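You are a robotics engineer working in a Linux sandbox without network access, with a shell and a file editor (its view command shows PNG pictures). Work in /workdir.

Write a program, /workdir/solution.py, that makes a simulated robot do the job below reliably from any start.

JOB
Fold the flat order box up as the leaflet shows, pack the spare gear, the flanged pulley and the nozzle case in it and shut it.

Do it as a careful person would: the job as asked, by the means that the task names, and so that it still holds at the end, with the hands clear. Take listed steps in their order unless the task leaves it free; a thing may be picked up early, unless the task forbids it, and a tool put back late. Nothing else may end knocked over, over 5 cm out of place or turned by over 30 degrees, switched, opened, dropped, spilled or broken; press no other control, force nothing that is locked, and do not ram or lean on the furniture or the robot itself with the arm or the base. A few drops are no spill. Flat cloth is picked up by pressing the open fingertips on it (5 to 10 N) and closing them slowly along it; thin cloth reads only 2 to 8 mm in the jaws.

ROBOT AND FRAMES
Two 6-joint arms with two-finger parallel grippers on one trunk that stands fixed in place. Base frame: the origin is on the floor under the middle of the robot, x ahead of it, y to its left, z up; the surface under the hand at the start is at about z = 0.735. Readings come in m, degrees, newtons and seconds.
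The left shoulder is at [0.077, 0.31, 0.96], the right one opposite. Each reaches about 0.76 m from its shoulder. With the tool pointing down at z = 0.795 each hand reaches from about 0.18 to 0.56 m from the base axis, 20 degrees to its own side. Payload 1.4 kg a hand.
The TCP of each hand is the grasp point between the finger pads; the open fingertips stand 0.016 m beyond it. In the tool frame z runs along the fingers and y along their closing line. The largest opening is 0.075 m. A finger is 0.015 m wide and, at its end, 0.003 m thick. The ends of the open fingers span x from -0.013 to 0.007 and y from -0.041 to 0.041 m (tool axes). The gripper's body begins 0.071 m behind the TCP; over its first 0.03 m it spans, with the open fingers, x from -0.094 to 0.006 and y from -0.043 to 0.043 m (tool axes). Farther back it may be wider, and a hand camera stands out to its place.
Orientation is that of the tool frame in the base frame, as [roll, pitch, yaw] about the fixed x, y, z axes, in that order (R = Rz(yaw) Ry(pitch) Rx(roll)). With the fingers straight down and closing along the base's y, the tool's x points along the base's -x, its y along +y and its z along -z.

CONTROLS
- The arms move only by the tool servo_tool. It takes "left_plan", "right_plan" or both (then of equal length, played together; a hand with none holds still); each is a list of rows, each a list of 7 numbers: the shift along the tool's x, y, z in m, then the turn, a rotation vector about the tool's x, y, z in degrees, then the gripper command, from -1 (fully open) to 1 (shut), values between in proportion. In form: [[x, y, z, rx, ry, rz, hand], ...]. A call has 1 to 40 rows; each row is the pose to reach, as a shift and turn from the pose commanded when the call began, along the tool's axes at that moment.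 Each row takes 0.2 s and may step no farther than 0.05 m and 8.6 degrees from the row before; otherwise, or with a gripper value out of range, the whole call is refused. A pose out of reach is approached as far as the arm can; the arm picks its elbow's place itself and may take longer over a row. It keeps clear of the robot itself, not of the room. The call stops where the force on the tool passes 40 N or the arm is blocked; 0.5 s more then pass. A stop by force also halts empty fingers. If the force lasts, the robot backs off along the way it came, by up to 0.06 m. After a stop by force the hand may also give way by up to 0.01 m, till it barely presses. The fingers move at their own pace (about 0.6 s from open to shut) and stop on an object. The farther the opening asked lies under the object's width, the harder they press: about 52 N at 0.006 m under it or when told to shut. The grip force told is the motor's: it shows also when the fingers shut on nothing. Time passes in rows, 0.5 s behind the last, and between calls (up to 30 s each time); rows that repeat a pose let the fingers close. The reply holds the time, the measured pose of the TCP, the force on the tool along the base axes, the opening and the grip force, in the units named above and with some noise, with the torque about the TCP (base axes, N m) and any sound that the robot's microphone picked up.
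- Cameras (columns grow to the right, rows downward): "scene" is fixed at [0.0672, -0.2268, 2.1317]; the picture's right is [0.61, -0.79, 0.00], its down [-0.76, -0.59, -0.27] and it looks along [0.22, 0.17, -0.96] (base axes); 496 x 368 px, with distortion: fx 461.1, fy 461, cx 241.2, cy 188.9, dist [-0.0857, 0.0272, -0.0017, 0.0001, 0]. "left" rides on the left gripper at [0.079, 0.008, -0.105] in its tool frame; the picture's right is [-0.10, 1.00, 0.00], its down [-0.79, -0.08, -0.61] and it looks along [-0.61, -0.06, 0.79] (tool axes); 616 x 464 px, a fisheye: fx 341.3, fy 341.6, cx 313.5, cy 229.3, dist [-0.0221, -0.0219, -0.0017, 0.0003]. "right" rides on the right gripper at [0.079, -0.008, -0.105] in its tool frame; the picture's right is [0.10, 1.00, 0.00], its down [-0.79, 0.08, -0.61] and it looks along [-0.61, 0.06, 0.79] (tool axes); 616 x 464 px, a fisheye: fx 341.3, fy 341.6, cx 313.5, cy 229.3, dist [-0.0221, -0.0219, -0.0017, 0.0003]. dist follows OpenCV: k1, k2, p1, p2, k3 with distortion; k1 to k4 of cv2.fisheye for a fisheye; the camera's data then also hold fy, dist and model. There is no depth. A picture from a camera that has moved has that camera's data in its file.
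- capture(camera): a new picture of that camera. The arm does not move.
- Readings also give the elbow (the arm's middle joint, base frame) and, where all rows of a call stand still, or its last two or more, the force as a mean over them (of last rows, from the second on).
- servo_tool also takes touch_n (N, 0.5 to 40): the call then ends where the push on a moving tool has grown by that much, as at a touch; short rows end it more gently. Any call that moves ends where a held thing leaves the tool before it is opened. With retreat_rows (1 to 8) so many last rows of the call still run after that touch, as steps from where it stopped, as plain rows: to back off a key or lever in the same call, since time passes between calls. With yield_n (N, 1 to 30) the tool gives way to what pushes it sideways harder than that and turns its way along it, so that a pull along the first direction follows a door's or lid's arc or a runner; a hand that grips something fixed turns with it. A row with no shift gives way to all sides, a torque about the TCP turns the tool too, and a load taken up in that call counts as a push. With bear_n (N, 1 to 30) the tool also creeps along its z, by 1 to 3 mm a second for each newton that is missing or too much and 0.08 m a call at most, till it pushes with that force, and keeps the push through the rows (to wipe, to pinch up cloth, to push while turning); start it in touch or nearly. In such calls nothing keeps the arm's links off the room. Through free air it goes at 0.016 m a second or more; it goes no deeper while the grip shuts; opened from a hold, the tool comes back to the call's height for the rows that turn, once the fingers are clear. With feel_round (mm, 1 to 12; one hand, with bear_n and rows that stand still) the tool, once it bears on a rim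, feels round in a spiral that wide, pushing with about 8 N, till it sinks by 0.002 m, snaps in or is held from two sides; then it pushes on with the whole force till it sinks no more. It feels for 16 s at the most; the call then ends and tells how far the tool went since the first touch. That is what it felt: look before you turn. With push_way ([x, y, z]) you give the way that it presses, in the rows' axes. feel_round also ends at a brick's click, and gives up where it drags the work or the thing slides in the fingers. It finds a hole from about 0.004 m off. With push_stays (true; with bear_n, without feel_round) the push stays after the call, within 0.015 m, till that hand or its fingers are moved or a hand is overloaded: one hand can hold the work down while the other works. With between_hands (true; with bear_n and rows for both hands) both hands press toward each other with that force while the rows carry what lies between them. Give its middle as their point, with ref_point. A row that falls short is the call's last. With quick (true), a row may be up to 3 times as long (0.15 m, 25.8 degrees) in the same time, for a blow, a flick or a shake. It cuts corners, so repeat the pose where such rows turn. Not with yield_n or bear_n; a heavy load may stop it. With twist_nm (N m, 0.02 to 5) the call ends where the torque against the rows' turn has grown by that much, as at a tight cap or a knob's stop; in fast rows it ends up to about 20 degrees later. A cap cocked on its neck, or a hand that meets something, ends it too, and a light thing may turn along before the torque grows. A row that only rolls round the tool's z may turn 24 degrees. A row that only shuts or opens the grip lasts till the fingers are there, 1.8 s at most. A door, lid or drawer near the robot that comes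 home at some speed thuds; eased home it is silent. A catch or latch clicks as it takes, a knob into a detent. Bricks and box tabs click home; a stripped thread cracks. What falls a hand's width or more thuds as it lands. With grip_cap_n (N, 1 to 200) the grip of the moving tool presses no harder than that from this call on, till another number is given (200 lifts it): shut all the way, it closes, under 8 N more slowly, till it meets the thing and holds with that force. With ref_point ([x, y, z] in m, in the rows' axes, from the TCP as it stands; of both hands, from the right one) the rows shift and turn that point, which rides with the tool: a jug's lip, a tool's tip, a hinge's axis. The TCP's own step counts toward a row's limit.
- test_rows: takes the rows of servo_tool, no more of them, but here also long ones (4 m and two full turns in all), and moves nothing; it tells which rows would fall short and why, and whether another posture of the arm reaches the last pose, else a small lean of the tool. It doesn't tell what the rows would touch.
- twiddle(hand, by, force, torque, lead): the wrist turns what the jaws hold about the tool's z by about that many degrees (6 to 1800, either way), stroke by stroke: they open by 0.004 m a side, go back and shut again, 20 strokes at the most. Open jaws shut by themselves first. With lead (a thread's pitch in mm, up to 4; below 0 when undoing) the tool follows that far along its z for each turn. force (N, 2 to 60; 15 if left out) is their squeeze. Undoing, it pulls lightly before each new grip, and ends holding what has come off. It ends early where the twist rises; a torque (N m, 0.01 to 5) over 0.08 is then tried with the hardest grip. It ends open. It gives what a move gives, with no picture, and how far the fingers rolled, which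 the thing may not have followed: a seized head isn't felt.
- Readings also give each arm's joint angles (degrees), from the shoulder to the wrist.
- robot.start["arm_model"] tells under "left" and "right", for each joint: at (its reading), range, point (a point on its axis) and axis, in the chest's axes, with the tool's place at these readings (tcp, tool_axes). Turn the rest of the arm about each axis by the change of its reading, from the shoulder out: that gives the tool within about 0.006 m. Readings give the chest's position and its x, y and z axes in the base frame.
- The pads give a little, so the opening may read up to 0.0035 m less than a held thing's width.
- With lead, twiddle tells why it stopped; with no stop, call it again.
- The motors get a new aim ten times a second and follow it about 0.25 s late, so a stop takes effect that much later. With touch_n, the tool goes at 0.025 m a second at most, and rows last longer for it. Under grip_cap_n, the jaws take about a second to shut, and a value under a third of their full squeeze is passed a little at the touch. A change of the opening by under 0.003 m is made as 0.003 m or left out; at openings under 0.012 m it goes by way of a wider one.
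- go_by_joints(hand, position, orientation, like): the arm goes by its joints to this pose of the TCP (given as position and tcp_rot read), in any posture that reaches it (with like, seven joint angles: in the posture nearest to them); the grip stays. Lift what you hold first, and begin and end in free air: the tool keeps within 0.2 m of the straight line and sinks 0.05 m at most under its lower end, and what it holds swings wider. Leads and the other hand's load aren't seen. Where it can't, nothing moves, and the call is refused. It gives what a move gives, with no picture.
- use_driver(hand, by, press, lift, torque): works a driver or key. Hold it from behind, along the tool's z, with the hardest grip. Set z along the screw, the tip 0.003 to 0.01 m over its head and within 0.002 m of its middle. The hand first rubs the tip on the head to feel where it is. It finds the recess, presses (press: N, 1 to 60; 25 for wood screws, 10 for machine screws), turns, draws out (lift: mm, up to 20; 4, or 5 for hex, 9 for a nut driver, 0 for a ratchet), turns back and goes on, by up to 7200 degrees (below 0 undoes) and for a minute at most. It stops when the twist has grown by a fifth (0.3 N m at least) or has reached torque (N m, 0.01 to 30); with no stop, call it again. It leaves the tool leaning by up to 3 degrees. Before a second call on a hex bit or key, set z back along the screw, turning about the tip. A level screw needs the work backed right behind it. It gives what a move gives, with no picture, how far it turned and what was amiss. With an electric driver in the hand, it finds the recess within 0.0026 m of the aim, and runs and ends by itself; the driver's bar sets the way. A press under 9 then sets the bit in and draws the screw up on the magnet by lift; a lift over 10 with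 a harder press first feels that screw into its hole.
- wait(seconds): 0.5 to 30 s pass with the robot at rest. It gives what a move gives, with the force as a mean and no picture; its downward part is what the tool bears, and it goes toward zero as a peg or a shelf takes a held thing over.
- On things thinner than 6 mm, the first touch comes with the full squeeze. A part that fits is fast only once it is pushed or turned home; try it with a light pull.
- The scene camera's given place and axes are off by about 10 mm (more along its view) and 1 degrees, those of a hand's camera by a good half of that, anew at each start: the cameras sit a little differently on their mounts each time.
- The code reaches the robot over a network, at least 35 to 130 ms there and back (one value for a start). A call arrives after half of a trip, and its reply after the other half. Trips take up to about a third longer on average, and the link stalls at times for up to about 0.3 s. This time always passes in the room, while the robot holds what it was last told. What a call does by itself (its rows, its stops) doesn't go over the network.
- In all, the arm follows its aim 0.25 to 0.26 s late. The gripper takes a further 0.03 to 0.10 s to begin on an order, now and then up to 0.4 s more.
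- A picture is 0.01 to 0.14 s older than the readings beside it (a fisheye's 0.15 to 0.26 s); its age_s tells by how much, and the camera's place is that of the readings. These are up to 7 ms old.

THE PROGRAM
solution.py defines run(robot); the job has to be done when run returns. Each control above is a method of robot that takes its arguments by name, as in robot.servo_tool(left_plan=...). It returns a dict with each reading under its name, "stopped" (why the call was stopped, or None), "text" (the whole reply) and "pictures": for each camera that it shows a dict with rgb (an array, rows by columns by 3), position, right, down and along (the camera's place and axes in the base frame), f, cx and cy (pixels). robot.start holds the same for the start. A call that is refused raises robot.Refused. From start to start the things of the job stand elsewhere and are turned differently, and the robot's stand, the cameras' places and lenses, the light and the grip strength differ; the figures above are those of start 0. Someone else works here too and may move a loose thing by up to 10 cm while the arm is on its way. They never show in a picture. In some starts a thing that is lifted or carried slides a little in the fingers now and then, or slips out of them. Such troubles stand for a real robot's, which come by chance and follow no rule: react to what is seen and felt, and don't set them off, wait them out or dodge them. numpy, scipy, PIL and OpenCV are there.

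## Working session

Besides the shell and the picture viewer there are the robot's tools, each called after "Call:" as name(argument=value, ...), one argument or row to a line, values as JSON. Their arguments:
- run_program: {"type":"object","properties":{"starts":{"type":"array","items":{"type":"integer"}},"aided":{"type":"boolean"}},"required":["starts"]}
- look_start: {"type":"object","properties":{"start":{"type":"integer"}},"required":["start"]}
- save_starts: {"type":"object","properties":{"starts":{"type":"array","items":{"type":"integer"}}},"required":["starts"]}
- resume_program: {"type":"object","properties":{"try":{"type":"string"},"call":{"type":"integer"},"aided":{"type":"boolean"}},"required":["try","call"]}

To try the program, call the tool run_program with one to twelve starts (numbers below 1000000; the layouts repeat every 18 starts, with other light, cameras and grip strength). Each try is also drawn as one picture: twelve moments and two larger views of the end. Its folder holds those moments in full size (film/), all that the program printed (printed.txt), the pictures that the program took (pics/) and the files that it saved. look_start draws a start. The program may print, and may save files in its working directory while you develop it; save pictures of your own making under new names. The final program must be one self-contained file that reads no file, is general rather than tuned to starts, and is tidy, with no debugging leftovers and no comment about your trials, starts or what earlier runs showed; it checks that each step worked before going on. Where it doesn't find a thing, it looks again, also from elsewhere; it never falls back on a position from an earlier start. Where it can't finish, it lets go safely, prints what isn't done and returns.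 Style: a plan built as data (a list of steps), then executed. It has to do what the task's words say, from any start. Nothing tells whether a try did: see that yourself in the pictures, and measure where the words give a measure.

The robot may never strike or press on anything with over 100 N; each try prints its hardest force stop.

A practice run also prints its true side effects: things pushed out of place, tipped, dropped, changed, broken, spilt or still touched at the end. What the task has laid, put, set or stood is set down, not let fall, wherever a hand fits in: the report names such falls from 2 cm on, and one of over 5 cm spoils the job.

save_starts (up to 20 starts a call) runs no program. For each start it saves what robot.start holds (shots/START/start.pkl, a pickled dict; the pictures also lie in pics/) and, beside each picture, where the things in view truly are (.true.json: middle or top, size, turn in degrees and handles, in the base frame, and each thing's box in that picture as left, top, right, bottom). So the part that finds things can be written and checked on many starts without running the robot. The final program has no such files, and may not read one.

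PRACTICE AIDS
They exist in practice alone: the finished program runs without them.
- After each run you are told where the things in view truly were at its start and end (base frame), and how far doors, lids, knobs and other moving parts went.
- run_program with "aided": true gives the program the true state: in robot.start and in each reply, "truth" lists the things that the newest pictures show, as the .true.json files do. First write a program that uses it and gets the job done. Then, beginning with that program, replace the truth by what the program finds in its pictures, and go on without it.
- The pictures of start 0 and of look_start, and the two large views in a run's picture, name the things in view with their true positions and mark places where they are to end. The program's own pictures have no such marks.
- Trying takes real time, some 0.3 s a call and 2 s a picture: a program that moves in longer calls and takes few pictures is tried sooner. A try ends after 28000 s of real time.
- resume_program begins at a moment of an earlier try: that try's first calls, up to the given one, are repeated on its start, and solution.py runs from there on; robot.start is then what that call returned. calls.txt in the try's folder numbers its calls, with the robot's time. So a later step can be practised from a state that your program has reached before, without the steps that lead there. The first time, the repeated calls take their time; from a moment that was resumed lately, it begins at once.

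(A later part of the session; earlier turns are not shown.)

```bash
cd /workdir; cat src/1_geom.py src/2_move.py src/3_see.py
```

```text
"""Fold up a flat mailer box, pack three parts in it and shut it.

The hand cameras keep a model of the box (its place and the angle of every crease) and of the arms' errors up to
date. PLAN lists the steps, each with the place where the box has to lie and the check that tells it is done.
"""
import re
from dataclasses import dataclass, replace
from itertools import product

import cv2
import numpy as np
from scipy.ndimage import gaussian_filter1d, maximum_filter1d
from scipy.spatial.transform import Rotation

TABLE = 0.735
HANDS = ('left', 'right')
X, Y, Z = np.eye(3)
MM = 1e-3


# ---------------------------------------------------------------- geometry

def unit(v):
    return v / np.linalg.norm(v, axis=-1, keepdims=True)


def turn(axis, degrees):
    """Rotation matrix about a unit axis."""
    x, y, z = axis
    k = np.array([[0, -z, y], [z, 0, -x], [-y, x, 0]])
    a = np.radians(degrees)
    return np.eye(3) + np.sin(a) * k + (1 - np.cos(a)) * k @ k


def from_vector(w):
    size = np.linalg.norm(w)
    return turn(w / size, size) if size > 1e-12 else np.eye(3)


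def to_vector(rot):
    w = np.array([rot[2, 1] - rot[1, 2], rot[0, 2] - rot[2, 0], rot[1, 0] - rot[0, 1]]) / 2
    sine, cosine = np.linalg.norm(w), (np.trace(rot) - 1) / 2
    if cosine < -0.99:
        return Rotation.from_matrix(rot).as_rotvec(degrees=True)
    return w * np.degrees(np.arctan2(sine, cosine)) / max(sine, 1e-12)


def heading(v):
    return np.degrees(np.arctan2(v[1], v[0]))


def wrap(degrees):
    return (degrees + 180) % 360 - 180


def polar(degrees):
    return np.array([np.cos(np.radians(degrees)), np.sin(np.radians(degrees))])


def frame(closing, pointing):
    """Tool axes from the fingers' closing line and the way they point."""
    return np.array([np.cross(closing, pointing), closing, pointing]).T


def attitude(bearing, tilt=0, roll=0):
    """Tool axes: fingers down, then rolled, then tilted so that they point toward the bearing."""
    return turn(Z, bearing) @ turn(Y, -tilt) @ np.diag([-1.0, 1, -1]) @ turn(Z, roll)


# ---------------------------------------------------------------- the arms

JOINTS = [0, 1, 3, 4, 5, 6]
TIP = np.array([0, 0, 0.016])
WRIST, WRIST_LINK = np.array([-0.044, 0, -0.182]), 0.074
BULK = np.array([[79, 0, -125, 26], [-44, 0, -182, 36], [-84, 35, -100, 12], [-84, -35, -100, 12],
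                 [0, 35, -100, 12], [0, -35, -100, 12]]) * MM
HAND = np.array([(x, y, -100, 24) for x in (-74, -42, -10) for y in (-26, 0, 26)]
                + [(-44, 0, z, 36) for z in (-110, -146, -182)] + [(78, 0, -128, 26), (40, 0, -130, 20)]
                + [(-1, 0, -5, 12), (-8, 0, -25, 19), (-12, 0, -55, 28), (-36, 0, -62, 28)]) * MM
TRUNK_FRONT, TRUNK_TOP = 0.17, 0.9
OPEN = 0.075
STIFFNESS = np.radians([80, 80, 80, 10, 10, 10])
FRICTION = np.array([0.15, 0.55, 0.3, 0.33, 0.3, 0.25])

# What the readings leave out, per arm: mean and spread of each group of errors.
ERRORS = {
    'zero': ([0] * 6, [0.8, 1, 1.2, 2.5, 2.5, 2.5]),
    'play': ([0] * 6, [0.08, 0.1, 0.12, 0.25, 0.25, 0.3]),
    'sag': ([0, 0.1, 0.04, 0.4, 0.3, 0], [1e-4, 0.04, 0.08, 0.4, 0.6, 1e-4]),
    'base shift': ([0] * 3, [7, 5, 3]),
    'base turn': ([0.2, -1, 0], [0.4, 0.6, 0.3]),
    'lens shift': ([0] * 3, [4, 4, 4]),
    'lens turn': ([0] * 3, [0.6, 0.6, 0.6]),
}
ERROR_MEAN, ERROR_SPREAD = (np.concatenate(part) for part in zip(*ERRORS.values()))
ZERO, PLAY, SAG, BASE_SHIFT, BASE_TURN, LENS_SHIFT, LENS_TURN = (
    slice(end - len(mean), end) for (mean, _), end in
    zip(ERRORS.values(), np.cumsum([len(mean) for mean, _ in ERRORS.values()])))


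def read_pose(reply, hand):
    rot = Rotation.from_euler('xyz', reply[hand + '_tcp_rot'], degrees=True).as_matrix()
    return np.array(reply[hand + '_position']), rot


def lens_pose(picture):
    axes = np.array([picture['right'], picture['down'], picture['along']]).T
    return np.array(picture['position']), Rotation.from_matrix(axes).as_matrix()


class Arm:
    """Kinematics of one arm, as read and as corrected by the estimated errors."""

    def __init__(self, start, hand):
        model = start['arm_model'][hand]
        origin, axes = np.array(start['chest position']), np.array(start['chest axes']).T
        self.home = np.array(model['at'])[JOINTS]
        self.low, self.high = np.array(model['range'])[JOINTS].T
        self.points = np.array(model['point'])[JOINTS] @ axes.T + origin
        self.axes = unit(np.array(model['axis'])[JOINTS] @ axes.T)
        self.tcp = axes @ model['tcp'] + origin
        self.rot = Rotation.from_matrix(axes @ np.array(model['tool_axes']).T).as_matrix()
        place, rot = lens_pose(start['pictures'][hand])
        self.mount = self.rot.T @ (place - self.tcp), self.rot.T @ rot
        self.errors = ERROR_MEAN.copy()
        self.offsets = np.r_[(self.home - self.plane_angles(self.tcp + self.rot @ TIP, self.rot, np.zeros(6)))[:5], 0]

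    def chain(self, q):
        """TCP, tool axes, and a point on each joint's axis with its direction."""
        rot, shift, points, axes = np.eye(3), np.zeros(3), [], []
        for point, axis, angle in zip(self.points, self.axes, q - self.home):
            points.append(rot @ point + shift)
            axes.append(rot @ axis)
            rot = rot @ turn(axis, angle)
            shift = points[-1] - rot @ point
        return rot @ self.tcp + shift, rot @ self.rot, np.array(points), np.array(axes)

    def torque(self, q, force=None):
        """Torque on the joints from the arm's weight, or from a force and a moment at the fingertips."""
        tcp, rot, points, axes = self.chain(q)
        if force is not None:
            return np.hstack([np.cross(axes, tcp + rot @ TIP - points), axes]) @ force
        centres = np.array([points[0], points[1:3].mean(0), points[2:4].mean(0), points[4], points[5],
                            tcp + rot @ [-0.035, 0, -0.1]])
        weights = -9.81 * np.array([0, 1.47, 0.98, 0.47, 0.4, 0.6])
        levers = np.array([weights[j:] @ (centres[j:] - points[j]) for j in range(6)])
        return (axes * np.cross(levers, Z)).sum(1)

    def load(self, q, force):
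        """Torque on the joints from the arm's weight while the fingertips exert a force."""
        return self.torque(q) - self.torque(q, force)

    def true_pose(self, q, errors=None, load=None):
        """Where the point between the fingertips really is, and the tool's axes."""
        e = self.errors if errors is None else errors
        load = self.torque(q) if load is None else load
        tcp, rot = self.chain(q + e[ZERO] + e[PLAY] + e[SAG] * load)[:2]
        lean, foot = from_vector(e[BASE_TURN]), self.points[0]
        return lean @ (tcp + rot @ TIP - foot) + foot + e[BASE_SHIFT] * MM, lean @ rot

    def true_mount(self, errors=None):
        """The camera's place and axes in the tool frame, from the point between the fingertips."""
        e = self.errors if errors is None else errors
        return self.mount[0] - TIP + e[LENS_SHIFT] * MM, self.mount[1] @ from_vector(e[LENS_TURN])

    def solve(self, place, rot, q):
        """Joint angles for a TCP pose as read, and how far they miss it."""
        for _ in range(40):
            tcp, now, points, axes = self.chain(q)
            miss = np.r_[place - tcp, 0.2 * np.radians(to_vector(rot @ now.T))]
            if np.linalg.norm(miss) < 1e-5:
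                break
            jac = np.hstack([np.cross(axes, tcp - points), 0.2 * axes])
            step = np.degrees(np.linalg.solve(jac @ jac.T + 1e-5 * np.eye(6), jac @ miss))
            q = np.clip(q + step * min(1, 20 / np.abs(step).max()), self.low - 8, self.high + 8)
        return q, np.linalg.norm(miss)

    def posture(self, tip, rot):
        """Joint angles, in closed form and with the elbow up, for a fingertip pose; None if it is out of reach."""
        return self.plane_angles(tip, rot, self.offsets)

    def plane_angles(self, tip, rot, offsets):
        foot, shoulder, elbow, wrist = self.points[:4]
        centre = tip + rot @ WRIST
        bearing = heading(centre - foot)
        ahead, aside, up = turn(Z, -bearing) @ rot[:, 2]
        pitch = np.arctan2(ahead, -up)
        out = np.hypot(*(centre - foot)[:2]) - np.hypot(*(shoulder - foot)[:2]) - WRIST_LINK * np.sin(pitch)
        high = centre[2] - shoulder[2] + WRIST_LINK * np.cos(pitch)
        upper, fore, span = np.linalg.norm(elbow - shoulder), np.linalg.norm(wrist - elbow), np.hypot(out, high)
        if not 0.08 < span < upper + fore - 0.003:
            return None
        rise = np.arctan2(high, out) + np.arccos((upper ** 2 + span ** 2 - fore ** 2) / (2 * upper * span))
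        bend = np.arccos((span ** 2 - upper ** 2 - fore ** 2) / (2 * upper * fore))
        side = np.sign(self.axes[0, 2])
        q = np.r_[side * bearing, np.degrees([-rise, bend, rise - bend - pitch, -side * np.arcsin(aside)]), 0] + offsets
        rest = self.chain(q)[1].T @ rot
        q[5] += heading(rest[:, 0]) * np.sign(self.axes[5] @ self.rot[:, 2])
        return q

    def ease(self, tip, rot, others=None):
        """What a pose leaves to the nearest joint limit in degrees, or to the trunk, the table or other balls in mm."""
        q = self.posture(tip, rot)
        if q is None:
            return -99
        centres = np.vstack([tip + BULK[:, :3] @ rot.T, self.chain(q)[2][3]])
        ahead, _, above = centres.T - np.r_[BULK[:, 3], 0.04]
        room = min(np.maximum(ahead - TRUNK_FRONT, above - TRUNK_TOP).min(), 3 * (above.min() - TABLE) + 0.015)
        if others is not None:
            own = self.hull(q)[:, None]
            room = min(room, (np.linalg.norm((own - others)[..., :3], axis=2) - (own + others)[..., 3]).min() - 0.012)
        return min((q - self.low).min(), (self.high - q).min(), q[2] - 25, room / MM)

    def hull(self, q):
        """Balls (centre, radius) that cover the arm and its hand."""
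        tcp, rot, points, _ = self.chain(q)
        tip = tcp + rot @ TIP
        line = [points[1], points[2], points[3], tip + rot @ WRIST]
        balls = [np.r_[a + (b - a) * part, 0.04] for a, b in zip(line, line[1:]) for part in np.arange(6) / 6]
        balls.append(np.r_[line[3] + 1.4 * (points[4] - line[3]), 0.036])
        return np.vstack([balls, np.c_[tip + HAND[:, :3] @ rot.T, HAND[:, 3]]])

    def solve_true(self, tip, rot, q, force=np.zeros(6)):
        """Joint readings at which the fingertips really have this pose, and how far they miss it."""
        e = self.errors
        lean, foot = from_vector(e[BASE_TURN]), self.points[0]
        rot = lean.T @ rot
        place = lean.T @ (tip - foot - e[BASE_SHIFT] * MM) + foot - rot @ TIP
        real, miss = self.solve(place, rot, q + e[ZERO])
        return real - e[ZERO] - e[PLAY] - e[SAG] * self.load(real, force), miss


# ---------------------------------------------------------------- the box

CARD = 3.0


def mirrored(half):
    return half + [(-x, y) for x, y in reversed(half)]


def box_panels():
    """name: (parent, a point on the crease, the way the flat panel extends from it, outline), in mm.

    The box's frame lies under the middle of its floor, x toward its right side and y toward its lid.
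    """
    panels = {
        'floor': (None, (0, 0), (0, 1), mirrored([(91.5, -76.5), (91.5, 76.5)])),
        'front': ('floor', (0, -76.5), (0, -1), mirrored([(93, -124.5), (93, -76.5)])),
        'top': ('front', (0, -124.5), (0, -1), mirrored([(89.5, -131.5), (89.5, -124.5)])),
        'inner': ('top', (0, -131.5), (0, -1), mirrored([(33, -177.7), (34, -181.5), (68, -181.5), (69, -177.7),
                                                         (86.5, -177.7), (89.5, -131.5)])),
        'back': ('floor', (0, 76.5), (0, 1), mirrored([(91.4, 76.5), (91.4, 124.5)])),
        'lid': ('back', (0, 124.5), (0, 1), mirrored([(87, 124.5), (87, 266.3)])),
        'flap': ('lid', (0, 266.3), (0, 1), mirrored([(81, 266.3), (70, 305.5)])),
    }
    for side, s in (('right', 1), ('left', -1)):
        for name, (parent, (px, py), (dx, dy), outline) in {
            'side': ('floor', (91.5, 0), (1, 0), [(91.5, -73), (139.4, -73), (139.4, 73.4), (91.5, 73.4)]),
            'front ear': (side + ' side', (117, -73), (0, -1),
                          [(95.3, -132.4), (128, -132.4), (138.2, -113), (138.2, -73), (95.3, -73)]),
            'back ear': (side + ' side', (116, 73.4), (0, 1),
                         [(94.1, 73.4), (137.3, 73.4), (137.3, 110), (126.5, 129.5), (94.1, 129.5)]),
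            'wing': ('lid', (87, 195), (1, 0), [(87, 132), (97, 135), (107, 144), (117, 159), (125.6, 175),
                                                (125.6, 244), (87, 258.5)]),
        }.items():
            panels[side + ' ' + name] = (parent, (s * px, py), (s * dx, dy), [(s * x, y) for x, y in outline][::s])
    return panels


PANELS = box_panels()
CREASES = list(PANELS)[1:]


class Box:
    """The box's place on the table and the angles of its creases."""

    def __init__(self, state):
        self.state = np.array(state, float)
        self.origin = np.array([state[0] * MM, state[1] * MM, TABLE])
        self.yaw = state[2]
        self.rot = turn(Z, self.yaw)
        self.angle = dict(zip(CREASES, state[3:]))
        self.frames = {'floor': (self.rot, self.origin)}
        for name in CREASES:
            parent, (px, py), (dx, dy), _ = PANELS[name]
            rot, shift = self.frames[parent]
            pivot = np.array([px, py, CARD / 2]) * MM
            folded = rot @ turn((dy, -dx, 0), self.angle[name])
            self.frames[name] = folded, shift + (rot - folded) @ pivot

    def at(self, points, panel='floor'):
        """Base-frame place of points given in mm on the flat blank, riding with a panel."""
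        rot, shift = self.frames[panel]
        return np.asarray(points) * MM @ rot.T + shift

    def way(self, direction, panel='floor'):
        return self.frames[panel][0] @ direction

    def local(self, points, panel='floor'):
        rot, shift = self.frames[panel]
        return (points - shift) @ rot / MM

    def bent(self, angles):
        return Box(np.r_[self.state[:3], [angles.get(name, self.angle[name]) for name in CREASES]])

    def offset(self, place):
        """The way from here to a place (x and y in mm, and a yaw if it matters), as a shift and a turn."""
        return np.r_[np.subtract(place[:2], self.state[:2]), wrap(place[2] - self.yaw) if len(place) > 2 else 0]

    def toward(self, place, part=1):
        return Box(np.r_[self.state[:3] + part * self.offset(place), self.state[3:]])

    def hinge(self, panel, along=0):
        """A point on a panel's crease, the way the panel would extend if flat, its parent's normal, the axis."""
        parent, (px, py), (dx, dy), _ = PANELS[panel]
        axis = np.array([dy, -dx, 0])
        return (self.at([px, py, CARD / 2] + along * axis, parent),
                *(self.way(direction, parent) for direction in ([dx, dy, 0], Z, axis)))

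    def top(self):
        return max(self.at(np.c_[outline, np.zeros(len(outline))], name)[:, 2].max()
                   for name, (*_, outline) in PANELS.items())


# ---------------------------------------------------------------- cameras

def project(picture, points):
    """Pixels of points given in the camera's own axes."""
    k = picture['dist']
    if picture['model'] == 'fisheye':
        radius = np.hypot(points[..., 0], points[..., 1]) + 1e-12
        angle = np.minimum(np.arctan2(radius, points[..., 2]), 1.4)
        a2 = angle * angle
        scale = angle * (1 + a2 * (k[0] + a2 * (k[1] + a2 * (k[2] + a2 * k[3])))) / radius
        x, y = points[..., 0] * scale, points[..., 1] * scale
    else:
        a, b = points[..., 0] / points[..., 2], points[..., 1] / points[..., 2]
        r2 = a * a + b * b
        gain = 1 + r2 * (k[0] + r2 * (k[1] + r2 * k[4]))
        x = a * gain + 2 * k[2] * a * b + k[3] * (r2 + 2 * a * a)
        y = b * gain + k[2] * (r2 + 2 * b * b) + 2 * k[3] * a * b
    return np.stack([picture['f'] * x + picture['cx'], picture['fy'] * y + picture['cy']], -1)


def sight_lines(picture, pixels):
    """Directions, in a hand camera's own axes, of its pixels."""
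    k = picture['dist']
    x, y = (pixels[..., 0] - picture['cx']) / picture['f'], (pixels[..., 1] - picture['cy']) / picture['fy']
    angle = bent = np.hypot(x, y) + 1e-12
    for _ in range(8):
        a2 = angle * angle
        angle = bent / (1 + a2 * (k[0] + a2 * (k[1] + a2 * (k[2] + a2 * k[3]))))
    return np.stack([x / bent * np.sin(angle), y / bent * np.sin(angle), np.cos(angle)], -1)


# ---------------------------------------------------------------- moving

MOST_LEAD = 0.105, 15.5


class Trouble(Exception):
    """A step could not be done."""


@dataclass
class Way:
    """A pose to pass through. What is left out stays as it was.

    tip is the point between the fingertips, force what they are to exert, pace the longest step of a row.
    """
    tip: object = None
    rot: object = None
    width: float = None
    force: object = None
    moment: object = (0, 0, 0)
    pace: float = 0.02
    spin: float = 6.0
    rows: int = 1

    def but(self, **changes):
        return replace(self, **changes)

    def back(self, distance):
        return self.but(tip=self.tip - self.rot[:, 2] * distance)

    def up(self, height):
        return self.but(tip=self.tip + Z * height)


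class Hand:
    """One arm with its aim, the command that brings it there, and its last readings."""

    def __init__(self, start, name):
        self.name, self.arm = name, Arm(start, name)
        self.q = self.arm.home
        self.sense(start)
        self.width = OPEN
        self.rest(start)

    def sense(self, reply):
        self.q = self.arm.solve(*read_pose(reply, self.name), np.array(reply[self.name + '_joint angles'])[JOINTS])[0]
        self.gap = reply[self.name + '_gripper_width']

    def rest(self, reply):
        """Take the measured pose as the commanded one."""
        self.command, self.sent = read_pose(reply, self.name), self.q
        self.aim, self.drift, self.trim, self.force = self.q, np.zeros(6), np.zeros(6), np.zeros(6)
        self.tip, self.rot = self.arm.true_pose(self.q)

    def learn(self, errors):
        """Take over a better estimate of the arm's errors; the joints' aim stays."""
        self.arm.errors = errors
        self.tip, self.rot = self.arm.true_pose(self.aim, load=self.arm.load(self.aim, self.force))

    def pose(self):
        return self.arm.true_pose(self.q, load=self.arm.load(self.q, self.force))

    def way(self):
        return Way(self.tip, self.rot)

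    def push(self):
        """The force that the fingertips exert, as the joints' lag tells it."""
        jac = np.array([self.arm.torque(self.q, axis) for axis in np.eye(6)[:3]]).T
        weight = 1 / (FRICTION * STIFFNESS)
        extra = (self.sent - self.q) * STIFFNESS - self.arm.torque(self.q, self.force)
        return self.force[:3] + np.linalg.lstsq(jac * weight[:, None], extra * weight, rcond=None)[0]

    def lead(self, q, force):
        """How far the command has to lie beyond the hand for it to exert a force, in m and in degrees."""
        here, ahead = self.arm.chain(q), self.arm.chain(q + self.arm.torque(q, force) / STIFFNESS)
        return np.linalg.norm([ahead[0] - here[0], to_vector(ahead[1] @ here[1].T)], axis=1)

    def trace(self, ways):
        """Rows of (joint aim, opening, force) along straight lines through the ways."""
        rows, q = [], self.aim
        for way in ways:
            start = self.tip, self.rot, self.width, self.force
            given = way.tip, way.rot, way.width, None if way.force is None else np.r_[way.force, way.moment]
            tip, rot, width, force = (old if new is None else np.array(new, float) for old, new in zip(start, given))
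            spin = to_vector(rot @ start[1].T)
            count = int(np.ceil(max(way.rows, np.linalg.norm(tip - start[0]) / way.pace,
                                    np.linalg.norm(spin) / way.spin, np.linalg.norm(force - start[3]) / 3)))
            for part in np.arange(1, count + 1) / count:
                point, effort = start[0] + (tip - start[0]) * part, start[3] + (force - start[3]) * part
                effort = effort / max(1, *self.lead(q, effort) / MOST_LEAD)
                q, miss = self.arm.solve_true(point, from_vector(spin * part) @ start[1], q, effort)
                if miss > 0.002 or np.any(q < self.arm.low) or np.any(q > self.arm.high):
                    raise Trouble('the %s hand cannot reach %s' % (self.name, point.round(3)))
                rows.append((q, start[2] + (width - start[2]) * part, effort))
            self.tip, self.rot, self.width, self.force = tip, rot, width, force
        return rows

    def sweep(self, tip, rot, width):
        """Rows that take the joints evenly to a pose, for long ways through free air."""
        goal = self.arm.posture(tip, rot)
        if goal is None:
            raise Trouble('the %s hand cannot reach %s' % (self.name, tip.round(3)))
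        goal = np.clip(self.arm.solve_true(tip, rot, goal)[0], self.arm.low, self.arm.high)
        count = int(np.ceil(max(1, np.abs((goal - self.aim) / [4, 4, 6, 7, 7, 7]).max())))
        rows = [(self.aim + (goal - self.aim) * part, width, np.zeros(6)) for part in np.arange(1, count + 1) / count]
        self.tip, self.rot, self.width, self.force = tip, rot, width, np.zeros(6)
        return rows

    def above(self, way, height):
        """The pose raised to a height, or as far toward it as the arm reaches."""
        rise = max(0, height - way.tip[2])
        while rise > 0.01 and self.arm.ease(way.tip + Z * rise, way.rot) < 4:
            rise -= 0.01
        return way.up(rise)

    def route(self, way, height):
        """Rows that rise to a height, cross over and come down to a pose."""
        rows = self.trace([self.above(self.way(), height).but(force=[0, 0, 0], pace=0.03)])
        start, self.aim = self.aim, rows[-1][0]
        try:
            rows += self.sweep(self.above(way, height).tip, way.rot, self.width if way.width is None else way.width)
            self.aim = rows[-1][0]
            return rows + self.trace([Way(way.tip)])
        finally:
            self.aim = start

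    def commands(self, rows):
        """Joint commands for rows, leading the aim by what friction and the wanted force take."""
        out = []
        for q, width, force in rows:
            step = q - self.aim
            self.drift = np.clip(self.drift + step / 0.15, -1, 1)
            self.trim = self.trim * np.exp(-np.abs(step).max() / 15)
            self.aim = q
            out.append((q + self.drift * FRICTION + self.trim + self.arm.torque(q, force) / STIFFNESS, width))
        return out

    def correct(self):
        """Lead the joints that have come to rest beside their aim a little farther."""
        miss = self.aim - self.q
        way = np.where(np.abs(miss) > [0.08, 0.1, 0.1, 0.15, 0.15, 0.3], np.sign(miss), 0)
        onward = way * self.drift > 0
        self.trim = self.trim + np.where(onward, 0.8, 0.2) * miss * np.abs(way)
        self.drift = np.where(onward | (way == 0), self.drift, 0.5 * way)


class Rig:
    """Both arms."""

    def __init__(self, robot):
        self.robot = robot
        self.hands = {name: Hand(robot.start, name) for name in HANDS}
        self.left, self.right = self.hands['left'], self.hands['right']
        self.reply, self.slipped, self.clicks = robot.start, False, 0

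    def take(self, reply):
        self.reply = reply
        self.clicks += reply['text'].count('click')
        for hand in self.hands.values():
            hand.sense(reply)

    def send(self, plans, **options):
        """Play joint commands, {hand: [(joints, opening)]}, in as few calls as the limits allow."""
        length = max(map(len, plans.values()))
        plans = {hand: [(hand.sent, plan[0][1])] + plan + plan[-1:] * (length - len(plan))
                 for hand, plan in plans.items()}
        rows = {hand: [] for hand in plans}
        for k in range(length):
            parts = 1
            for hand, plan in plans.items():
                a, b = hand.arm.chain(plan[k][0]), hand.arm.chain(plan[k + 1][0])
                parts = max(parts, np.linalg.norm(a[0] - b[0]) / 0.045, np.linalg.norm(to_vector(a[1].T @ b[1])) / 8)
            parts = int(np.ceil(parts))
            for hand, plan in plans.items():
                rows[hand] += [(plan[k][0] + (plan[k + 1][0] - plan[k][0]) * part / parts, plan[k + 1][1])
                               for part in range(1, parts + 1)]
        for first in range(0, max(map(len, rows.values())), 40):
            call = {}
            for hand in rows:
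                place, axes = hand.command
                call[hand.name + '_plan'] = plan = []
                for hand.sent, width in rows[hand][first:first + 40]:
                    hand.command = tcp, rot = hand.arm.chain(hand.sent)[:2]
                    grip = np.clip(1 - 2 * width / OPEN, -1, 1)
                    plan.append(np.r_[axes.T @ (tcp - place), to_vector(axes.T @ rot), grip].tolist())
            self.take(self.robot.servo_tool(**call, **options))
            why = self.reply['stopped']
            if why and 'left the tool' in why:
                self.slipped = True
                done = first + int(re.search(r'row (\d+)', why).group(1)) - 1
                left_over = {hand: rows[hand][done:] if hand in rows else [(hand.sent, hand.width)]
                             for hand in self.hands.values()}
                for hand in left_over:
                    hand.command, hand.sent = read_pose(self.reply, hand.name), hand.q
                return self.send(left_over, **options)
            if why or 'short' in self.reply['text']:
                for hand in self.hands.values() if why else rows:
                    hand.rest(self.reply)
                raise Trouble('a move was stopped: %s' % (why or 'it fell short'))

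    def move(self, hand, *ways, settle=0, **options):
        self.send({hand: hand.commands(hand.trace(ways))}, **options)
        self.settle(hand, settle)

    def travel(self, hand, way, height, settle=0):
        self.send({hand: hand.commands(hand.route(way, height))})
        self.settle(hand, settle)

    def both(self, left, right, **options):
        self.send({hand: hand.commands(hand.trace(ways)) for hand, ways in ((self.left, left), (self.right, right))},
                  **options)

    def settle(self, hand, times, within=0.001):
        for _ in range(times):
            if np.linalg.norm(hand.pose()[0] - hand.tip) < within:
                break
            hand.correct()
            self.send({hand: hand.commands([(hand.aim, hand.width, hand.force)])})


# ---------------------------------------------------------------- what is known

ARM = {'left': slice(0, len(ERROR_MEAN)), 'right': slice(len(ERROR_MEAN), 2 * len(ERROR_MEAN))}
BOX = slice(2 * len(ERROR_MEAN), 2 * len(ERROR_MEAN) + 3 + len(CREASES))
ANGLE = {name: BOX.start + 3 + index for index, name in enumerate(CREASES)}


class Belief:
    """The errors of both arms and the state of the box, with their covariance."""

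    def __init__(self):
        self.mean = np.r_[ERROR_MEAN, ERROR_MEAN, np.zeros(3 + len(CREASES))]
        self.cov = np.diag(np.r_[ERROR_SPREAD, ERROR_SPREAD, np.full(3 + len(CREASES), 0.2)] ** 2)

    def reset(self, index, mean, spread):
        """Forget what is known of some values."""
        index = np.arange(len(self.mean))[index]
        self.cov[index], self.cov[:, index] = 0, 0
        self.mean[index], self.cov[index, index] = mean, np.square(spread)

    def loosen(self, index, spread):
        self.cov[index, index] += np.square(spread)

    def spread(self, index):
        return np.sqrt(np.diag(self.cov)[index])
```

```bash
cd /workdir; cat src/4_steps.py
```

```text
# ---------------------------------------------------------------- poses on the box

SLACK = [0, 0, 0]


def sole(rot):
    """How far the lowest corner of the shut fingertips lies under the point between them."""
    return -min((rot @ [x, y, 0])[2] for x in (-0.007, 0.005) for y in (-0.0025, 0.0025))


def touch_pose(box, spot, bearing, tilt, roll=0):
    """Fingertips set down on a spot (x, y, z in the box's frame)."""
    rot = attitude(box.yaw + bearing, tilt, roll)
    return Way(box.at(spot) + Z * sole(rot), rot)


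def pinch_pose(box, panel, angle, along, out, lean, flip):
    """Fingers on both faces of a panel, pointing at its crease."""
    hinge, flat, normal, axis = box.hinge(panel, along)
    outward, normal = turn(axis, angle) @ flat, turn(axis, angle) @ normal
    return Way(hinge + outward * out * MM, frame(normal * flip, turn(normal, lean) @ -outward))


def front_pose(box, point, tilt, gap, lean, force=(0, 0), moment=0):
    """Fingers astride the front wall, the inner one at a point (mm inward of the front crease, and up)."""
    across, pointing = box.way(turn(X, tilt) @ Y), box.way(turn(X, tilt) @ -Z)
    tip = box.at([0, point[0] + PANELS['front'][1][1], point[1]]) - across * gap * MM / 2
    return Way(tip, frame(-across, turn(across, lean) @ pointing), gap * MM, box.way(np.r_[0, force]),
               box.way(-X) * moment, pace=0.006)


def tipped(box, way, angle):
    """A pose that rides with the tray as it is tipped over its front edge."""
    tilt, edge = turn(box.way(X), angle), box.at([0, -78, 0])
    return way.but(tip=edge + tilt @ (way.tip - edge), rot=tilt @ way.rot)


def wall_pose(box, press=0):
    """Fingers pinching the finished front wall."""
    return front_pose(box, (8.5, 22), 0, 10, 30).but(width=None, force=-press * Z, pace=0.02)


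def flap_pose(box, angles, along, lean, flip):
    back, lid, flap = angles
    return pinch_pose(box.bent({'back': back, 'lid': lid}), 'flap', flap, along, 20, lean, flip)


def between(first, last, count):
    return [np.add(first, np.subtract(last, first) * part) for part in np.arange(1, count + 1) / count]


# ---------------------------------------------------------------- holding and moving the box

def steady(job, hand, spot, bearing, tilt, roll=0, press=9):
    """Hold the box down with shut fingertips."""
    if job.holds.get(hand) == spot:
        return
    job.release(hand)

    def pose():
        return touch_pose(job.box, spot, bearing, tilt, roll).but(width=0)

    job.near(hand, pose().up(0.015))
    job.move(hand, pose().but(pace=0.004), Way(force=-press * Z))
    job.holds[hand] = spot


def take_wall(job):
    """Hold the tray by its front wall with the left hand."""
    hand = job.left
    if job.holds.get(hand) != 'wall':
        job.release(hand)
        job.near(hand, wall_pose(job.box).back(0.045).but(width=0.04), height=TABLE + 0.085)
        job.move(hand, wall_pose(job.box).but(pace=0.01), Way(width=0, rows=4))
        job.holds[hand] = 'wall'
    if not 0.006 < hand.gap < 0.016:
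        raise Trouble('the left hand does not hold the front wall')


def carry_tray(job, place):
    job.park(job.right)
    take_wall(job)
    box = job.box
    job.move(job.left, *[wall_pose(box.toward(place, part), 0.5).but(spin=5) for part in np.linspace(0, 1, 6)],
             wall_pose(box.toward(place), 8))
    job.expect(place=place, shift=5)


def carry_blank(job, place):
    """Pinch the raised right side and take the card to a place by it."""
    hand, panel = job.right, 'right side'
    job.park(job.left)
    job.release(hand)
    start = job.box.angle[panel]
    slope = max(start, min(start + 22, 80))

    def pose(box, angle, along, lean, flip):
        return pinch_pose(box, panel, angle, along, 26, lean, flip).but(spin=4)

    def entry(along, lean, flip):
        way, under = pose(job.box, slope, along, lean, flip), 48 * polar(slope - job.box.angle[panel])[1] - 7
        return way.but(tip=way.tip - way.rot[:, 1] * flip * max(0, under) * MM, width=0.03, pace=0.008)

    last, *option = job.choose(
        hand, product((min(slope, start + 10), max(slope, 80)), (-40, 0, 40), range(-30, 31, 15), (1, -1)),
        lambda last, *o: [entry(*o).back(0.04)] + [pose(job.box.toward(place, part), slope + (last - slope) * part, *o)
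                                                   for part in (0, 0.5, 1)],
        cost=lambda last, along, lean, flip: 0.2 * last + 0.1 * abs(along) + 0.1 * abs(lean), enough=15)
    job.near(hand, entry(*option).back(0.04), within=0.03)
    box = job.box
    job.move(hand, entry(*option).back(0.03), settle=1)
    job.move(hand, entry(*option), Way(width=0.008, rows=2), pose(box, slope, *option).but(width=0, rows=2), Way(rows=2))
    job.holds[hand] = 'side'
    if hand.gap < 0.0015:
        raise Trouble('the right side is not in the fingers')
    job.move(hand, *[pose(box.toward(place, part), slope + (last - slope) * part, *option).but(force=-Z)
                     for part in np.linspace(0, 1, 6)], Way(force=SLACK), settle=2)
    job.expect({panel: (last, 6)}, place, shift=5)


def slide_blank(job, place):
    """Press the fingertips on the floor and draw the flat card over the table."""
    hand = job.right
    job.park(job.left)
    job.release(hand)

    def pose(box, x, y, bearing, tilt):
        return touch_pose(box, (x, y, CARD), bearing, tilt).but(width=0.05)

    option = job.choose(hand, product((0, 40), (0, 30), range(0, 360, 30), (0, 15, 30)),
                        lambda *o: [pose(job.box.toward(place, part), *o) for part in (0, 1)],
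                        cost=lambda x, y, bearing, tilt: 0.05 * (x + y) + 0.1 * tilt)
    job.near(hand, pose(job.box, *option).up(0.03), within=0.03)
    start, end = pose(job.box, *option), pose(job.box.toward(place), *option)
    pull = unit(end.tip - start.tip) * 3.5
    job.move(hand, start.up(0.005).but(pace=0.01), start.but(pace=0.003), Way(force=-9 * Z), Way(force=pull - 9 * Z),
             end.but(pace=0.01), Way(force=-9 * Z))
    job.move(hand, Way(force=SLACK), end.up(0.07))
    job.expect(place=place, shift=8)
    job.look(hand)


# ---------------------------------------------------------------- sides and ears

def rise(box, panel):
    return box.angle[panel] + (box.angle['inner'] if panel == 'top' else 0)


def prise(job, panel):
    """Start a panel off the table: one finger pins the card, the other grips the panel's edge, and the hand rocks."""
    hand, press, rock = job.right, 22, 33
    length, spots, inset = (53.2, (-18, 18), 2.5) if panel == 'top' else (48, (-45, 0, 45), 0)
    job.park(job.left)
    job.release(hand)
    start = np.radians(max(0, rise(job.box, panel)))
    behind = 69 - length * np.cos(start)

    def pose(angle, span, along, lean, flip, push=0, share=0, draw=0):
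        hinge, flat, normal, axis = job.box.hinge(panel, along)
        across, up = turn(axis, angle) @ flat, turn(axis, angle) @ normal
        pin = hinge + (normal * CARD / 2 - flat * (behind - inset)) * MM
        return Way(pin + across * span / 2, frame(across * flip, turn(across, lean) @ -up),
                   force=-push * Z - draw * flat, moment=np.cross(across * span * (share - 0.5), -push * Z))

    def span_at(angle):
        slope = np.arctan2(length * np.sin(start), behind + length * np.cos(start))
        sight = slope + np.radians(angle)
        return (behind * np.cos(sight) + np.sqrt(length ** 2 - (behind * np.sin(sight)) ** 2)) * np.cos(slope) * MM

    option = job.choose(hand, product(spots, (-15, -8, 0, 8, 15), (1, -1)),
                        lambda *o: [pose(angle, 0.07, *o) for angle in (0, rock)],
                        cost=lambda along, lean, flip: 0.4 * abs(lean), enough=25)
    job.near(hand, pose(-2.3, OPEN, *option).up(0.015 + length * MM * np.sin(start)).but(width=OPEN))
    down = pose(-2.3, OPEN, *option)
    job.move(hand, down.up(0.005).but(pace=0.006), settle=2)
    job.move(hand, down.but(pace=0.003), pose(-2.3, OPEN, *option, 5, 0.5), pose(-2.3, OPEN, *option, press, 0.4))
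    job.move(hand, Way(width=0.05), pose(-2.3, 0.068, *option, press, 0.4).but(rows=3), grip_cap_n=10)
    lead = hand.gap - span_at(0) - 0.005
    job.move(hand, *[pose(angle, span_at(angle), *option, press - 7 * max(0, 1.5 * angle / rock - 0.5), draw=4)
                     .but(width=span_at(angle) + lead, spin=9) for angle in np.linspace(0, rock, 9)])
    job.move(hand, Way(width=OPEN, force=SLACK),
             Way(hand.tip + Z * 0.05 + job.box.hinge(panel)[1] * 0.005, pose(10, 0.07, *option).rot), grip_cap_n=200)
    job.expect({'top': (8, 6), 'inner': (7, 4)} if panel == 'top' else {panel: (20 + 0.6 * np.degrees(start), 12)})
    job.look(hand)


def fold_side(job, panel):
    """Push a side up and far over with the shut fingers, and press it there until the crease has set."""
    hand = job.right
    steady(job, job.left, (5, -105, CARD), 95, 48, -90, press=15)
    job.release(hand)

    def pose(angle, along, tilt, lean, flip, start, press=0, clear=0):
        hinge, flat, normal, axis = job.box.hinge(panel, along)
        tilt, out = tilt * np.clip((110 - angle) / 40, 0, 1), 39 if angle < 80 else 42
        outward, inner = turn(axis, angle) @ flat, turn(axis, angle) @ normal
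        across, up = turn(axis, tilt) @ flat, turn(axis, tilt) @ normal
        if angle >= 90 + tilt:
            lever, tip = out, outward * out - inner * (2.5 + 1.5 * polar(angle)[1])
        else:
            lever, tip = 48, outward * 48 - inner * 1.5 + across * 3.5 - up * (48 - out)
        push = turn(axis, max(angle + 90, min(150, angle + 125))) @ flat
        moment = 0.14 * np.clip((angle - start) / (15 + 0.6 * start), 0, 1)
        return Way(hinge + (tip + across * clear) * MM, frame(across * flip, turn(across, lean) @ -up), 0,
                   push * moment / (lever * MM * (push @ inner)) + press * (turn(axis, 258) @ flat), pace=0.008)

    start = job.box.angle[panel]
    option = job.choose(hand, product((-20, 0, 20), (-10, 0, 10), (-15, 0, 15), (1, -1)),
                        lambda *o: [pose(angle, *o, start, clear=8) for angle in (start, 90, 145)],
                        cost=lambda along, tilt, lean, flip: 0.2 * abs(tilt + 10) + 0.1 * abs(lean) + 0.05 * abs(along))
    job.near(hand, pose(start, *option, start, clear=10).up(0.03))
    start = job.box.angle[panel]
    job.move(hand, pose(start, *option, start, clear=8), settle=1)
    job.move(hand, *[pose(angle, *option, start) for angle in np.linspace(start, 138, 10)],
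             pose(142, *option, start, press=7).but(rows=2))
    before, downward = hand.pose()[0], turn(job.box.hinge(panel)[3], 145) @ Z
    for _ in range(10):
        job.move(hand, pose(150, *option, start, press=21).but(rows=3))
        if (hand.pose()[0] - before) @ downward > 0.005:
            break
    job.move(hand, *[pose(angle, *option, start).but(force=SLACK, pace=0.012) for angle in (138, 120, 100, 80)],
             pose(75, *option, start).up(0.06).but(force=SLACK, pace=0.02))
    side = panel.split()[0]
    job.expect({panel: (87, 8), side + ' front ear': (-18, 16), side + ' back ear': (-18, 16)})
    job.look(hand)


def fold_ear(job, panel, lean, flip, farthest, hold):
    """Pinch an ear from above and roll it round its crease."""
    hand, side = job.right, PANELS[panel][0]
    steady(job, job.left, *hold)
    job.release(hand)

    def pose(angle):
        box = job.box.bent({side: 91})
        axis = box.hinge(panel)[3]
        upward = np.sign(axis[2])
        way = pinch_pose(box, panel, angle, 6 * upward, 45, 0, flip)
        closing = way.rot[:, 1]
        return way.but(rot=frame(closing, turn(closing * flip, lean) @ (-axis * upward)), spin=8)

    def entry():
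        start = max(-4, job.box.angle[panel])
        return start, pose(start).but(width=min(OPEN, 0.036 + 0.002 * (start - job.box.angle[panel])), pace=0.01)

    job.near(hand, entry()[1].up(0.04))
    start, way = entry()
    job.move(hand, way.up(0.03), way, Way(width=0, rows=5))
    job.move(hand, *[pose(angle) for angle in np.linspace(start, farthest, 12)])
    job.move(hand, *[pose(angle) for angle in np.linspace(farthest, 96, 6)], Way(width=0.02, rows=3),
             pose(96).up(0.055))
    job.expect({panel: (84, 10)})
    job.look(hand)


# ---------------------------------------------------------------- the double front wall

FRONT_MOMENT, TOP_MOMENT = 0.19, 0.125


def strip_point(front, curl, out):
    """A point on the outside of the inner wall, seen along the creases, in mm from the front crease."""
    top = front + min(90, max(0.7 * curl, curl - 13))
    return ([0, CARD / 2] + 48 * polar(180 - front) + 7 * polar(180 - top) + out * polar(180 - front - curl)
            + CARD / 2 * polar(270 - front - curl))


def moment_of(lever, force):
    return (lever[1] * force[0] - lever[0] * force[1]) * MM


def pin_floor(job):
    job.release(job.left)
    steady(job, job.right, (0, 38, CARD), -102, 35, press=18)


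def curl_front(job):
    """Push the inner wall up by its edge, so that it stays standing."""
    hand = job.left
    pin_floor(job)

    def path():
        def edge(curl, depth, push, tilt=20, clear=0):
            point = strip_point(0, curl, 46.2) + depth * polar(tilt - 90) - [3.3 + clear, 0]
            return front_pose(job.box, point, tilt, 0, 12, (push, 0))

        start = rise(job.box, 'top')
        rising = [edge(start, 4.5, 0, clear=8), edge(start, 4.5, 1.5)]
        rising += [edge(*row) for row in ((22, 4.5, 4.5), (35, 5, 6), (50, 6, 6), (62, 8, 5.5, 14)) if row[0] > start]
        return rising + [front_pose(job.box, (y, z), 5, 0, 12, force) for y, z, force in (
            (-58, 36, (5, -1.5)), (-46, 34, (5, -1)), (-34, 32, (4.5, -1)), (-24, 30, (4, -1.5)),
            (-45, 32, (1.5, 0)), (-65, 32, (0, 0)), (-80, 32, (0, 0)))]

    job.near(hand, path()[0].up(0.025))
    ways = path()
    job.move(hand, ways[0].up(0.01), settle=2)
    job.move(hand, ways[0].but(pace=0.004), settle=1)
    job.move(hand, *ways[1:], Way(ways[-1].tip + Z * 0.06 - job.box.way(Y) * 0.02))
    job.expect({'top': (58, 12), 'inner': (3, 3), 'front': (1, 4)})
    job.look(hand)


def lift_front(job):
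    """Pinch the standing inner wall and draw the front wall up by it."""
    hand = job.left
    pin_floor(job)

    def path():
        start, ways = rise(job.box, 'top'), []
        for front, slope, share in ((0, start, 0), (15, start + 12, 1), (30, 82, 1), (45, 89, 1), (60, 93, 1),
                                    (78, 95, 1), (55, 92, 0.4), (38, 90, 0)):
            point = strip_point(front, slope - front, 26) - CARD / 2 * polar(270 - slope)
            spring = TOP_MOMENT * (slope - front - start) / 67
            force = polar(90 - front) * (FRONT_MOMENT * share - spring) / 0.048
            ways.append(front_pose(job.box, point, 90 - slope, 0, 20, force,
                                   spring - moment_of(point - 48 * polar(180 - front), force)))
        return ways

    job.near(hand, path()[0].back(0.04).but(width=0.03))
    ways = path()
    job.move(hand, ways[0].but(width=0.03, pace=0.008), Way(width=0, rows=4))
    job.move(hand, *ways[1:])
    job.move(hand, Way(width=0.04, force=SLACK, rows=3), hand.way().up(0.06))
    job.expect({'front': (36, 10), 'top': (58, 10), 'inner': (3, 3)})
    job.look(hand)


def roll_front(job):
    """Stand the front wall up and roll the inner wall over the ears with one finger, then squeeze the two together."""
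    hand, out = job.left, 38
    pin_floor(job)

    def path():
        front, curl, ways = job.box.angle['front'], rise(job.box, 'top'), []
        for now, bent in (front - 3, curl - 8), (front + 11, curl + 10), (62, 70), (72, 82), (82, 90):
            point = strip_point(now, bent, out) - [1.25 * (1 + polar(now + bent)[1]), 0]
            levers = point - [0, CARD / 2] - 51 * polar(177 - now), point
            force = np.linalg.solve([[moment_of(lever, axis) for axis in np.eye(2)] for lever in levers],
                                    [0.14 * np.clip((bent - curl) / 45, 0, 1), FRONT_MOMENT * max(0, now - front) / 55])
            ways.append(front_pose(job.box, point, 0, 48, 20, force))
        for slope, push in (5, 5), (15, 8), (30, 9), (45, 7), (60, 5), (75, 3), (84, 1):
            point = [7, 49.5] + out * polar(-slope) + CARD / 2 * polar(90 - slope)
            ways.append(front_pose(job.box, point, 0, point[0] + CARD / 2, 20, (2, -push)))
        return ways

    job.near(hand, path()[0].up(0.04))
    ways, bias = path(), np.zeros(3)
    job.move(hand, ways[0].but(pace=0.015), settle=1)
    for index, way in enumerate(ways[1:]):
        job.move(hand, way.but(tip=way.tip + bias))
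        bias = np.clip(bias + 0.5 * (way.tip - hand.pose()[0]), -0.01, 0.01) * (1 if index < 3 else Z)
    for cap in 25, 12, 6:
        job.move(hand, Way(width=0, force=-2 * Z, rows=5), grip_cap_n=cap)
    job.move(hand, Way(width=0.03, force=SLACK, rows=3), hand.way().up(0.08), grip_cap_n=200)
    job.expect({'front': (89, 8), 'top': (82, 5), 'inner': (95, 12), 'right side': (89, 2), 'left side': (89, 2),
                'right front ear': (90, 2), 'left front ear': (90, 2)})
    job.look(hand)


def seat_tabs(job):
    """Press on the top of the front wall until its tabs click into the floor."""
    hand = job.left
    job.park(job.right)
    job.release(hand)

    def pose(*option):
        return touch_pose(job.box, (0, -72, 52), *option).but(width=0)

    option = job.choose(hand, product((0, 180), (0, 10, 20), (-90, 90)), lambda *o: [pose(*o)],
                        cost=lambda bearing, tilt, roll: 0.3 * tilt)
    job.near(hand, pose(*option).up(0.02))
    job.move(hand, pose(*option).up(0.008), settle=2)
    job.move(hand, pose(*option).but(pace=0.004), Way(force=-15 * Z, rows=5), Way(force=-25 * Z, rows=4), Way(rows=2))
    job.move(hand, Way(force=SLACK), pose(*option).up(0.04))
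    if job.clicks >= 2:
        job.expect({'front': (89.5, 0.5), 'top': (90, 0.5), 'inner': (89, 0.5)})


# ---------------------------------------------------------------- the lid

def lid_angles(box):
    return np.array([box.angle[name] for name in ('back', 'lid', 'flap')])


def raise_lid(job):
    """Tip the tray to get the lid off the table, pinch the flap and set the creases of the back wall and the lid."""
    left, right, tip = job.left, job.right, 32
    path = ((92, 4, -6), (0, -1.5, 2)), ((20, 86, -16), (0, -1, -7)), ((45, 42, 0), SLACK)
    job.park(right)
    take_wall(job)
    box = job.box
    option = job.choose(right, product((0, 25, 50), (-45, -30, -15, 0), (1, -1)),
                        lambda *o: [tipped(box, flap_pose(box, (0, 0, 15), *o), tip).back(0.04)]
                        + [flap_pose(box, angles, *o) for angles, _ in path],
                        cost=lambda along, lean, flip: 0.1 * abs(lean))
    entry = tipped(box, flap_pose(box, (0, 0, 12), *option), tip - 2).but(width=0.07, pace=0.01)
    job.travel(right, entry.back(0.045), TABLE + 0.085)
    job.move(left, tipped(box, wall_pose(box), tip).but(spin=4), settle=1)
    job.move(right, entry, Way(width=0, rows=4))
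    parts = np.linspace(0, 1, 8)
    job.both([tipped(box, wall_pose(box, 5 * part ** 2), tip * (1 - part)) for part in parts],
             [tipped(box, flap_pose(box, (45 * part, 0, 12 * (1 - part)), *option), (tip - 2) * (1 - part))
              .but(spin=9, pace=0.04) for part in parts])
    now = (45, 0, 0)
    for angles, force in path:
        job.move(right, *[flap_pose(box, step, *option).but(force=push) for step, push in
                          zip(between(now, angles, 5), between(right.force[:3], box.way(force), 5))])
        now = angles
    job.move(right, Way(width=0.04, rows=3), right.way().up(0.05))
    job.expect({'back': (36, 10), 'lid': (41, 10), 'flap': (0, 5)})
    job.view(right, 'lid')


def fold_wing(job, panel):
    """Pinch a wing of the standing lid from above and roll it round its crease."""
    hand = job.right
    take_wall(job)

    def pose(angle, lean, flip):
        axis = job.box.hinge(panel)[3]
        upward = np.sign(axis @ job.box.way(Y, 'lid'))
        way = pinch_pose(job.box, panel, angle, 34 * upward, 28, 0, flip)
        closing = way.rot[:, 1]
        return way.but(rot=frame(closing, turn(closing * flip, lean * upward) @ (-axis * upward)), spin=8)

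    start = job.box.angle[panel]
    option = job.choose(hand, product((0, 8, 15), (1, -1)),
                        lambda *o: [pose(start, *o).back(0.06)] + [pose(angle, *o) for angle in (start, 80, 158)],
                        cost=lambda lean, flip: -0.2 * lean, enough=15)
    job.near(hand, pose(start, *option).back(0.045).but(width=0.06), within=0.02)
    start = job.box.angle[panel]
    job.move(hand, pose(start, *option).but(pace=0.01), Way(width=0, rows=4))
    job.move(hand, *[pose(angle, *option) for angle in np.linspace(start, 158, 13)])
    job.move(hand, *[pose(angle, *option) for angle in np.linspace(158, 93, 6)], Way(width=0.015, rows=3),
             pose(93, *option).up(0.055))
    job.expect({panel: (78, 12)}, loosen={'back': 3, 'lid': 3})
    job.look(hand)


def nip_wing(job, panel):
    """Push a wing flat against the lid and nip the two together, so that it stays folded past square."""
    hand = job.right
    take_wall(job)

    def path():
        hinge, flat, normal, _ = job.box.hinge(panel)
        up = job.box.way(Y, 'lid')
        return [Way(hinge + (up * 35 + flat * (out + 5.5) + normal * (high - gap / 2)) * MM,
                    frame(np.cross(up, flat), -up), gap * MM, -push * flat, pace=0.006, rows=2)
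                for out, high, gap, push in ((20, 29, 46, 0), (4, 29, 46, 0.5), (-8, 28, 46, 1.7), (-22, 26, 44, 2.6),
                                             (-24, 24, 25, 2.6), (-24, 14, 15, 1.5), (-24, 3, 0, 0))]

    job.near(hand, path()[0].back(0.045), within=0.02)
    ways = path()
    job.move(hand, ways[0].but(pace=0.01), *ways[1:], Way(rows=6))
    job.move(hand, *[way.but(force=SLACK, pace=0.008) for way in ways[-2::-1]], Way(ways[0].tip + Z * 0.055))
    job.expect({panel: (93, 8)}, loosen={'back': 4, 'lid': 4})
    job.look(hand)


def fold_flap(job):
    """Pinch the flap and bend it over while the lid leans back."""
    hand, path = job.right, (((23, 19, 116), 2.5), ((37, 37, 54), 0))
    take_wall(job)

    def entry(*option):
        return flap_pose(job.box, lid_angles(job.box), *option).but(width=0.06, pace=0.01)

    option = job.choose(hand, product((-25, 0), (-55, -45, -30), (1, -1)),
                        lambda *o: [entry(*o).back(0.04), flap_pose(job.box, path[0][0], *o),
                                    flap_pose(job.box, path[1][0], *o).back(0.04)],
                        cost=lambda along, lean, flip: 0.1 * abs(lean) + 0.05 * abs(along), enough=15)
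    job.near(hand, entry(*option).but(tip=entry(*option).tip + job.box.way(Y, 'flap') * 0.04), within=0.02)
    box, now = job.box, lid_angles(job.box)
    job.move(hand, entry(*option), Way(width=0, rows=4))
    for angles, pull in path:
        job.move(hand, *[flap_pose(box, step, *option).but(force=force) for step, force in zip(
            between(now, angles, 7), between(hand.force[:3], box.way(np.r_[0, polar(42)]) * pull, 7))])
        now = angles
    job.move(hand, Way(width=0.05, rows=4), hand.way().back(0.05), hand.way().back(0.06).up(0.04))
    job.expect({'flap': (54, 10), 'back': (32, 5), 'lid': (39, 6)})
    job.look(hand)


def shut_lid(job):
    """The right hand lowers the lid and braces the back wall while the left tucks the flap in."""
    left, right, span = job.left, job.right, 0.062

    def lid_pose(back, lid, tilt, press=0, brace=0):
        box = job.box.bent({'back': back, 'lid': lid})
        across, pointing = box.way(turn(X, -tilt) @ Y), box.way(turn(X, -tilt) @ -Z)
        return Way(box.at([0, 179.5, 0], 'lid') + across * (span / 2 + 0.001), frame(-across, pointing), span,
                   box.way(Z, 'lid') * press - box.way(Y) * brace, pace=0.006)

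    def nudge_pose(y, z, push=0):
        return Way(job.box.at([0, y, z]), attitude(job.box.yaw + 90, 55), 0.04, job.box.way([0, push, -0.2 * push]))

    def tuck_pose(gape, flap, push, clear=0):
        box = job.box.bent({'back': 89, 'lid': 91 - gape, 'flap': flap})
        _, y, z = box.local(box.at([0, 288.3, -clear], 'flap'))
        return nudge_pose(y - 4, z - 3, push).but(pace=0.005, rows=2)

    job.release(left)
    job.near(left, nudge_pose(-105, 45), height=TABLE + 0.085)
    job.move(left, nudge_pose(-95, 32), nudge_pose(-82, 32).but(pace=0.005))
    behind = job.box.way(Y)
    start = lid_pose(*lid_angles(job.box)[:2], 48)
    job.near(right, start.but(tip=start.tip + behind * 0.075 + Z * 0.04), height=TABLE + 0.15, within=0.02)
    back, lid, flap = lid_angles(job.box)
    start = lid_pose(back, lid, 48)
    job.move(right, Way(start.tip + behind * 0.015), settle=1)
    job.move(right, lid_pose(back, lid, 50), lid_pose(max(55, back), lid + 5, 45, 1.5), lid_pose(72, 48, 40, 2),
             lid_pose(85, 55, 35, 2.5), lid_pose(89, 62, 32, 2.7), lid_pose(89, 70, 31, 3))
    job.move(left, nudge_pose(-105, 35), tuck_pose(21, 66, 0, 14), settle=1)
    for gape, flap, push in (21, 70, 1), (21, 85, 3.3), (20, 103, 5.3), (16, 103, 5.3), (12, 102, 5):
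        job.both([tuck_pose(gape, flap, push)], [lid_pose(89, 91 - gape, 30, 3, push).but(rows=2)])
    job.both([nudge_pose(-85, 62).but(pace=0.005)], [lid_pose(89, 82, 30, 6).but(rows=3)])
    job.move(right, lid_pose(89, 90, 28, 6).but(pace=0.003), Way(rows=2))
    job.both([nudge_pose(-130, 100)], [Way(force=SLACK), right.way().back(0.07)])
    job.expect({'back': (87, 3), 'lid': (90, 8), 'flap': (88, 8), 'right back ear': (89, 2), 'left back ear': (89, 2)})
    job.look(right)
```

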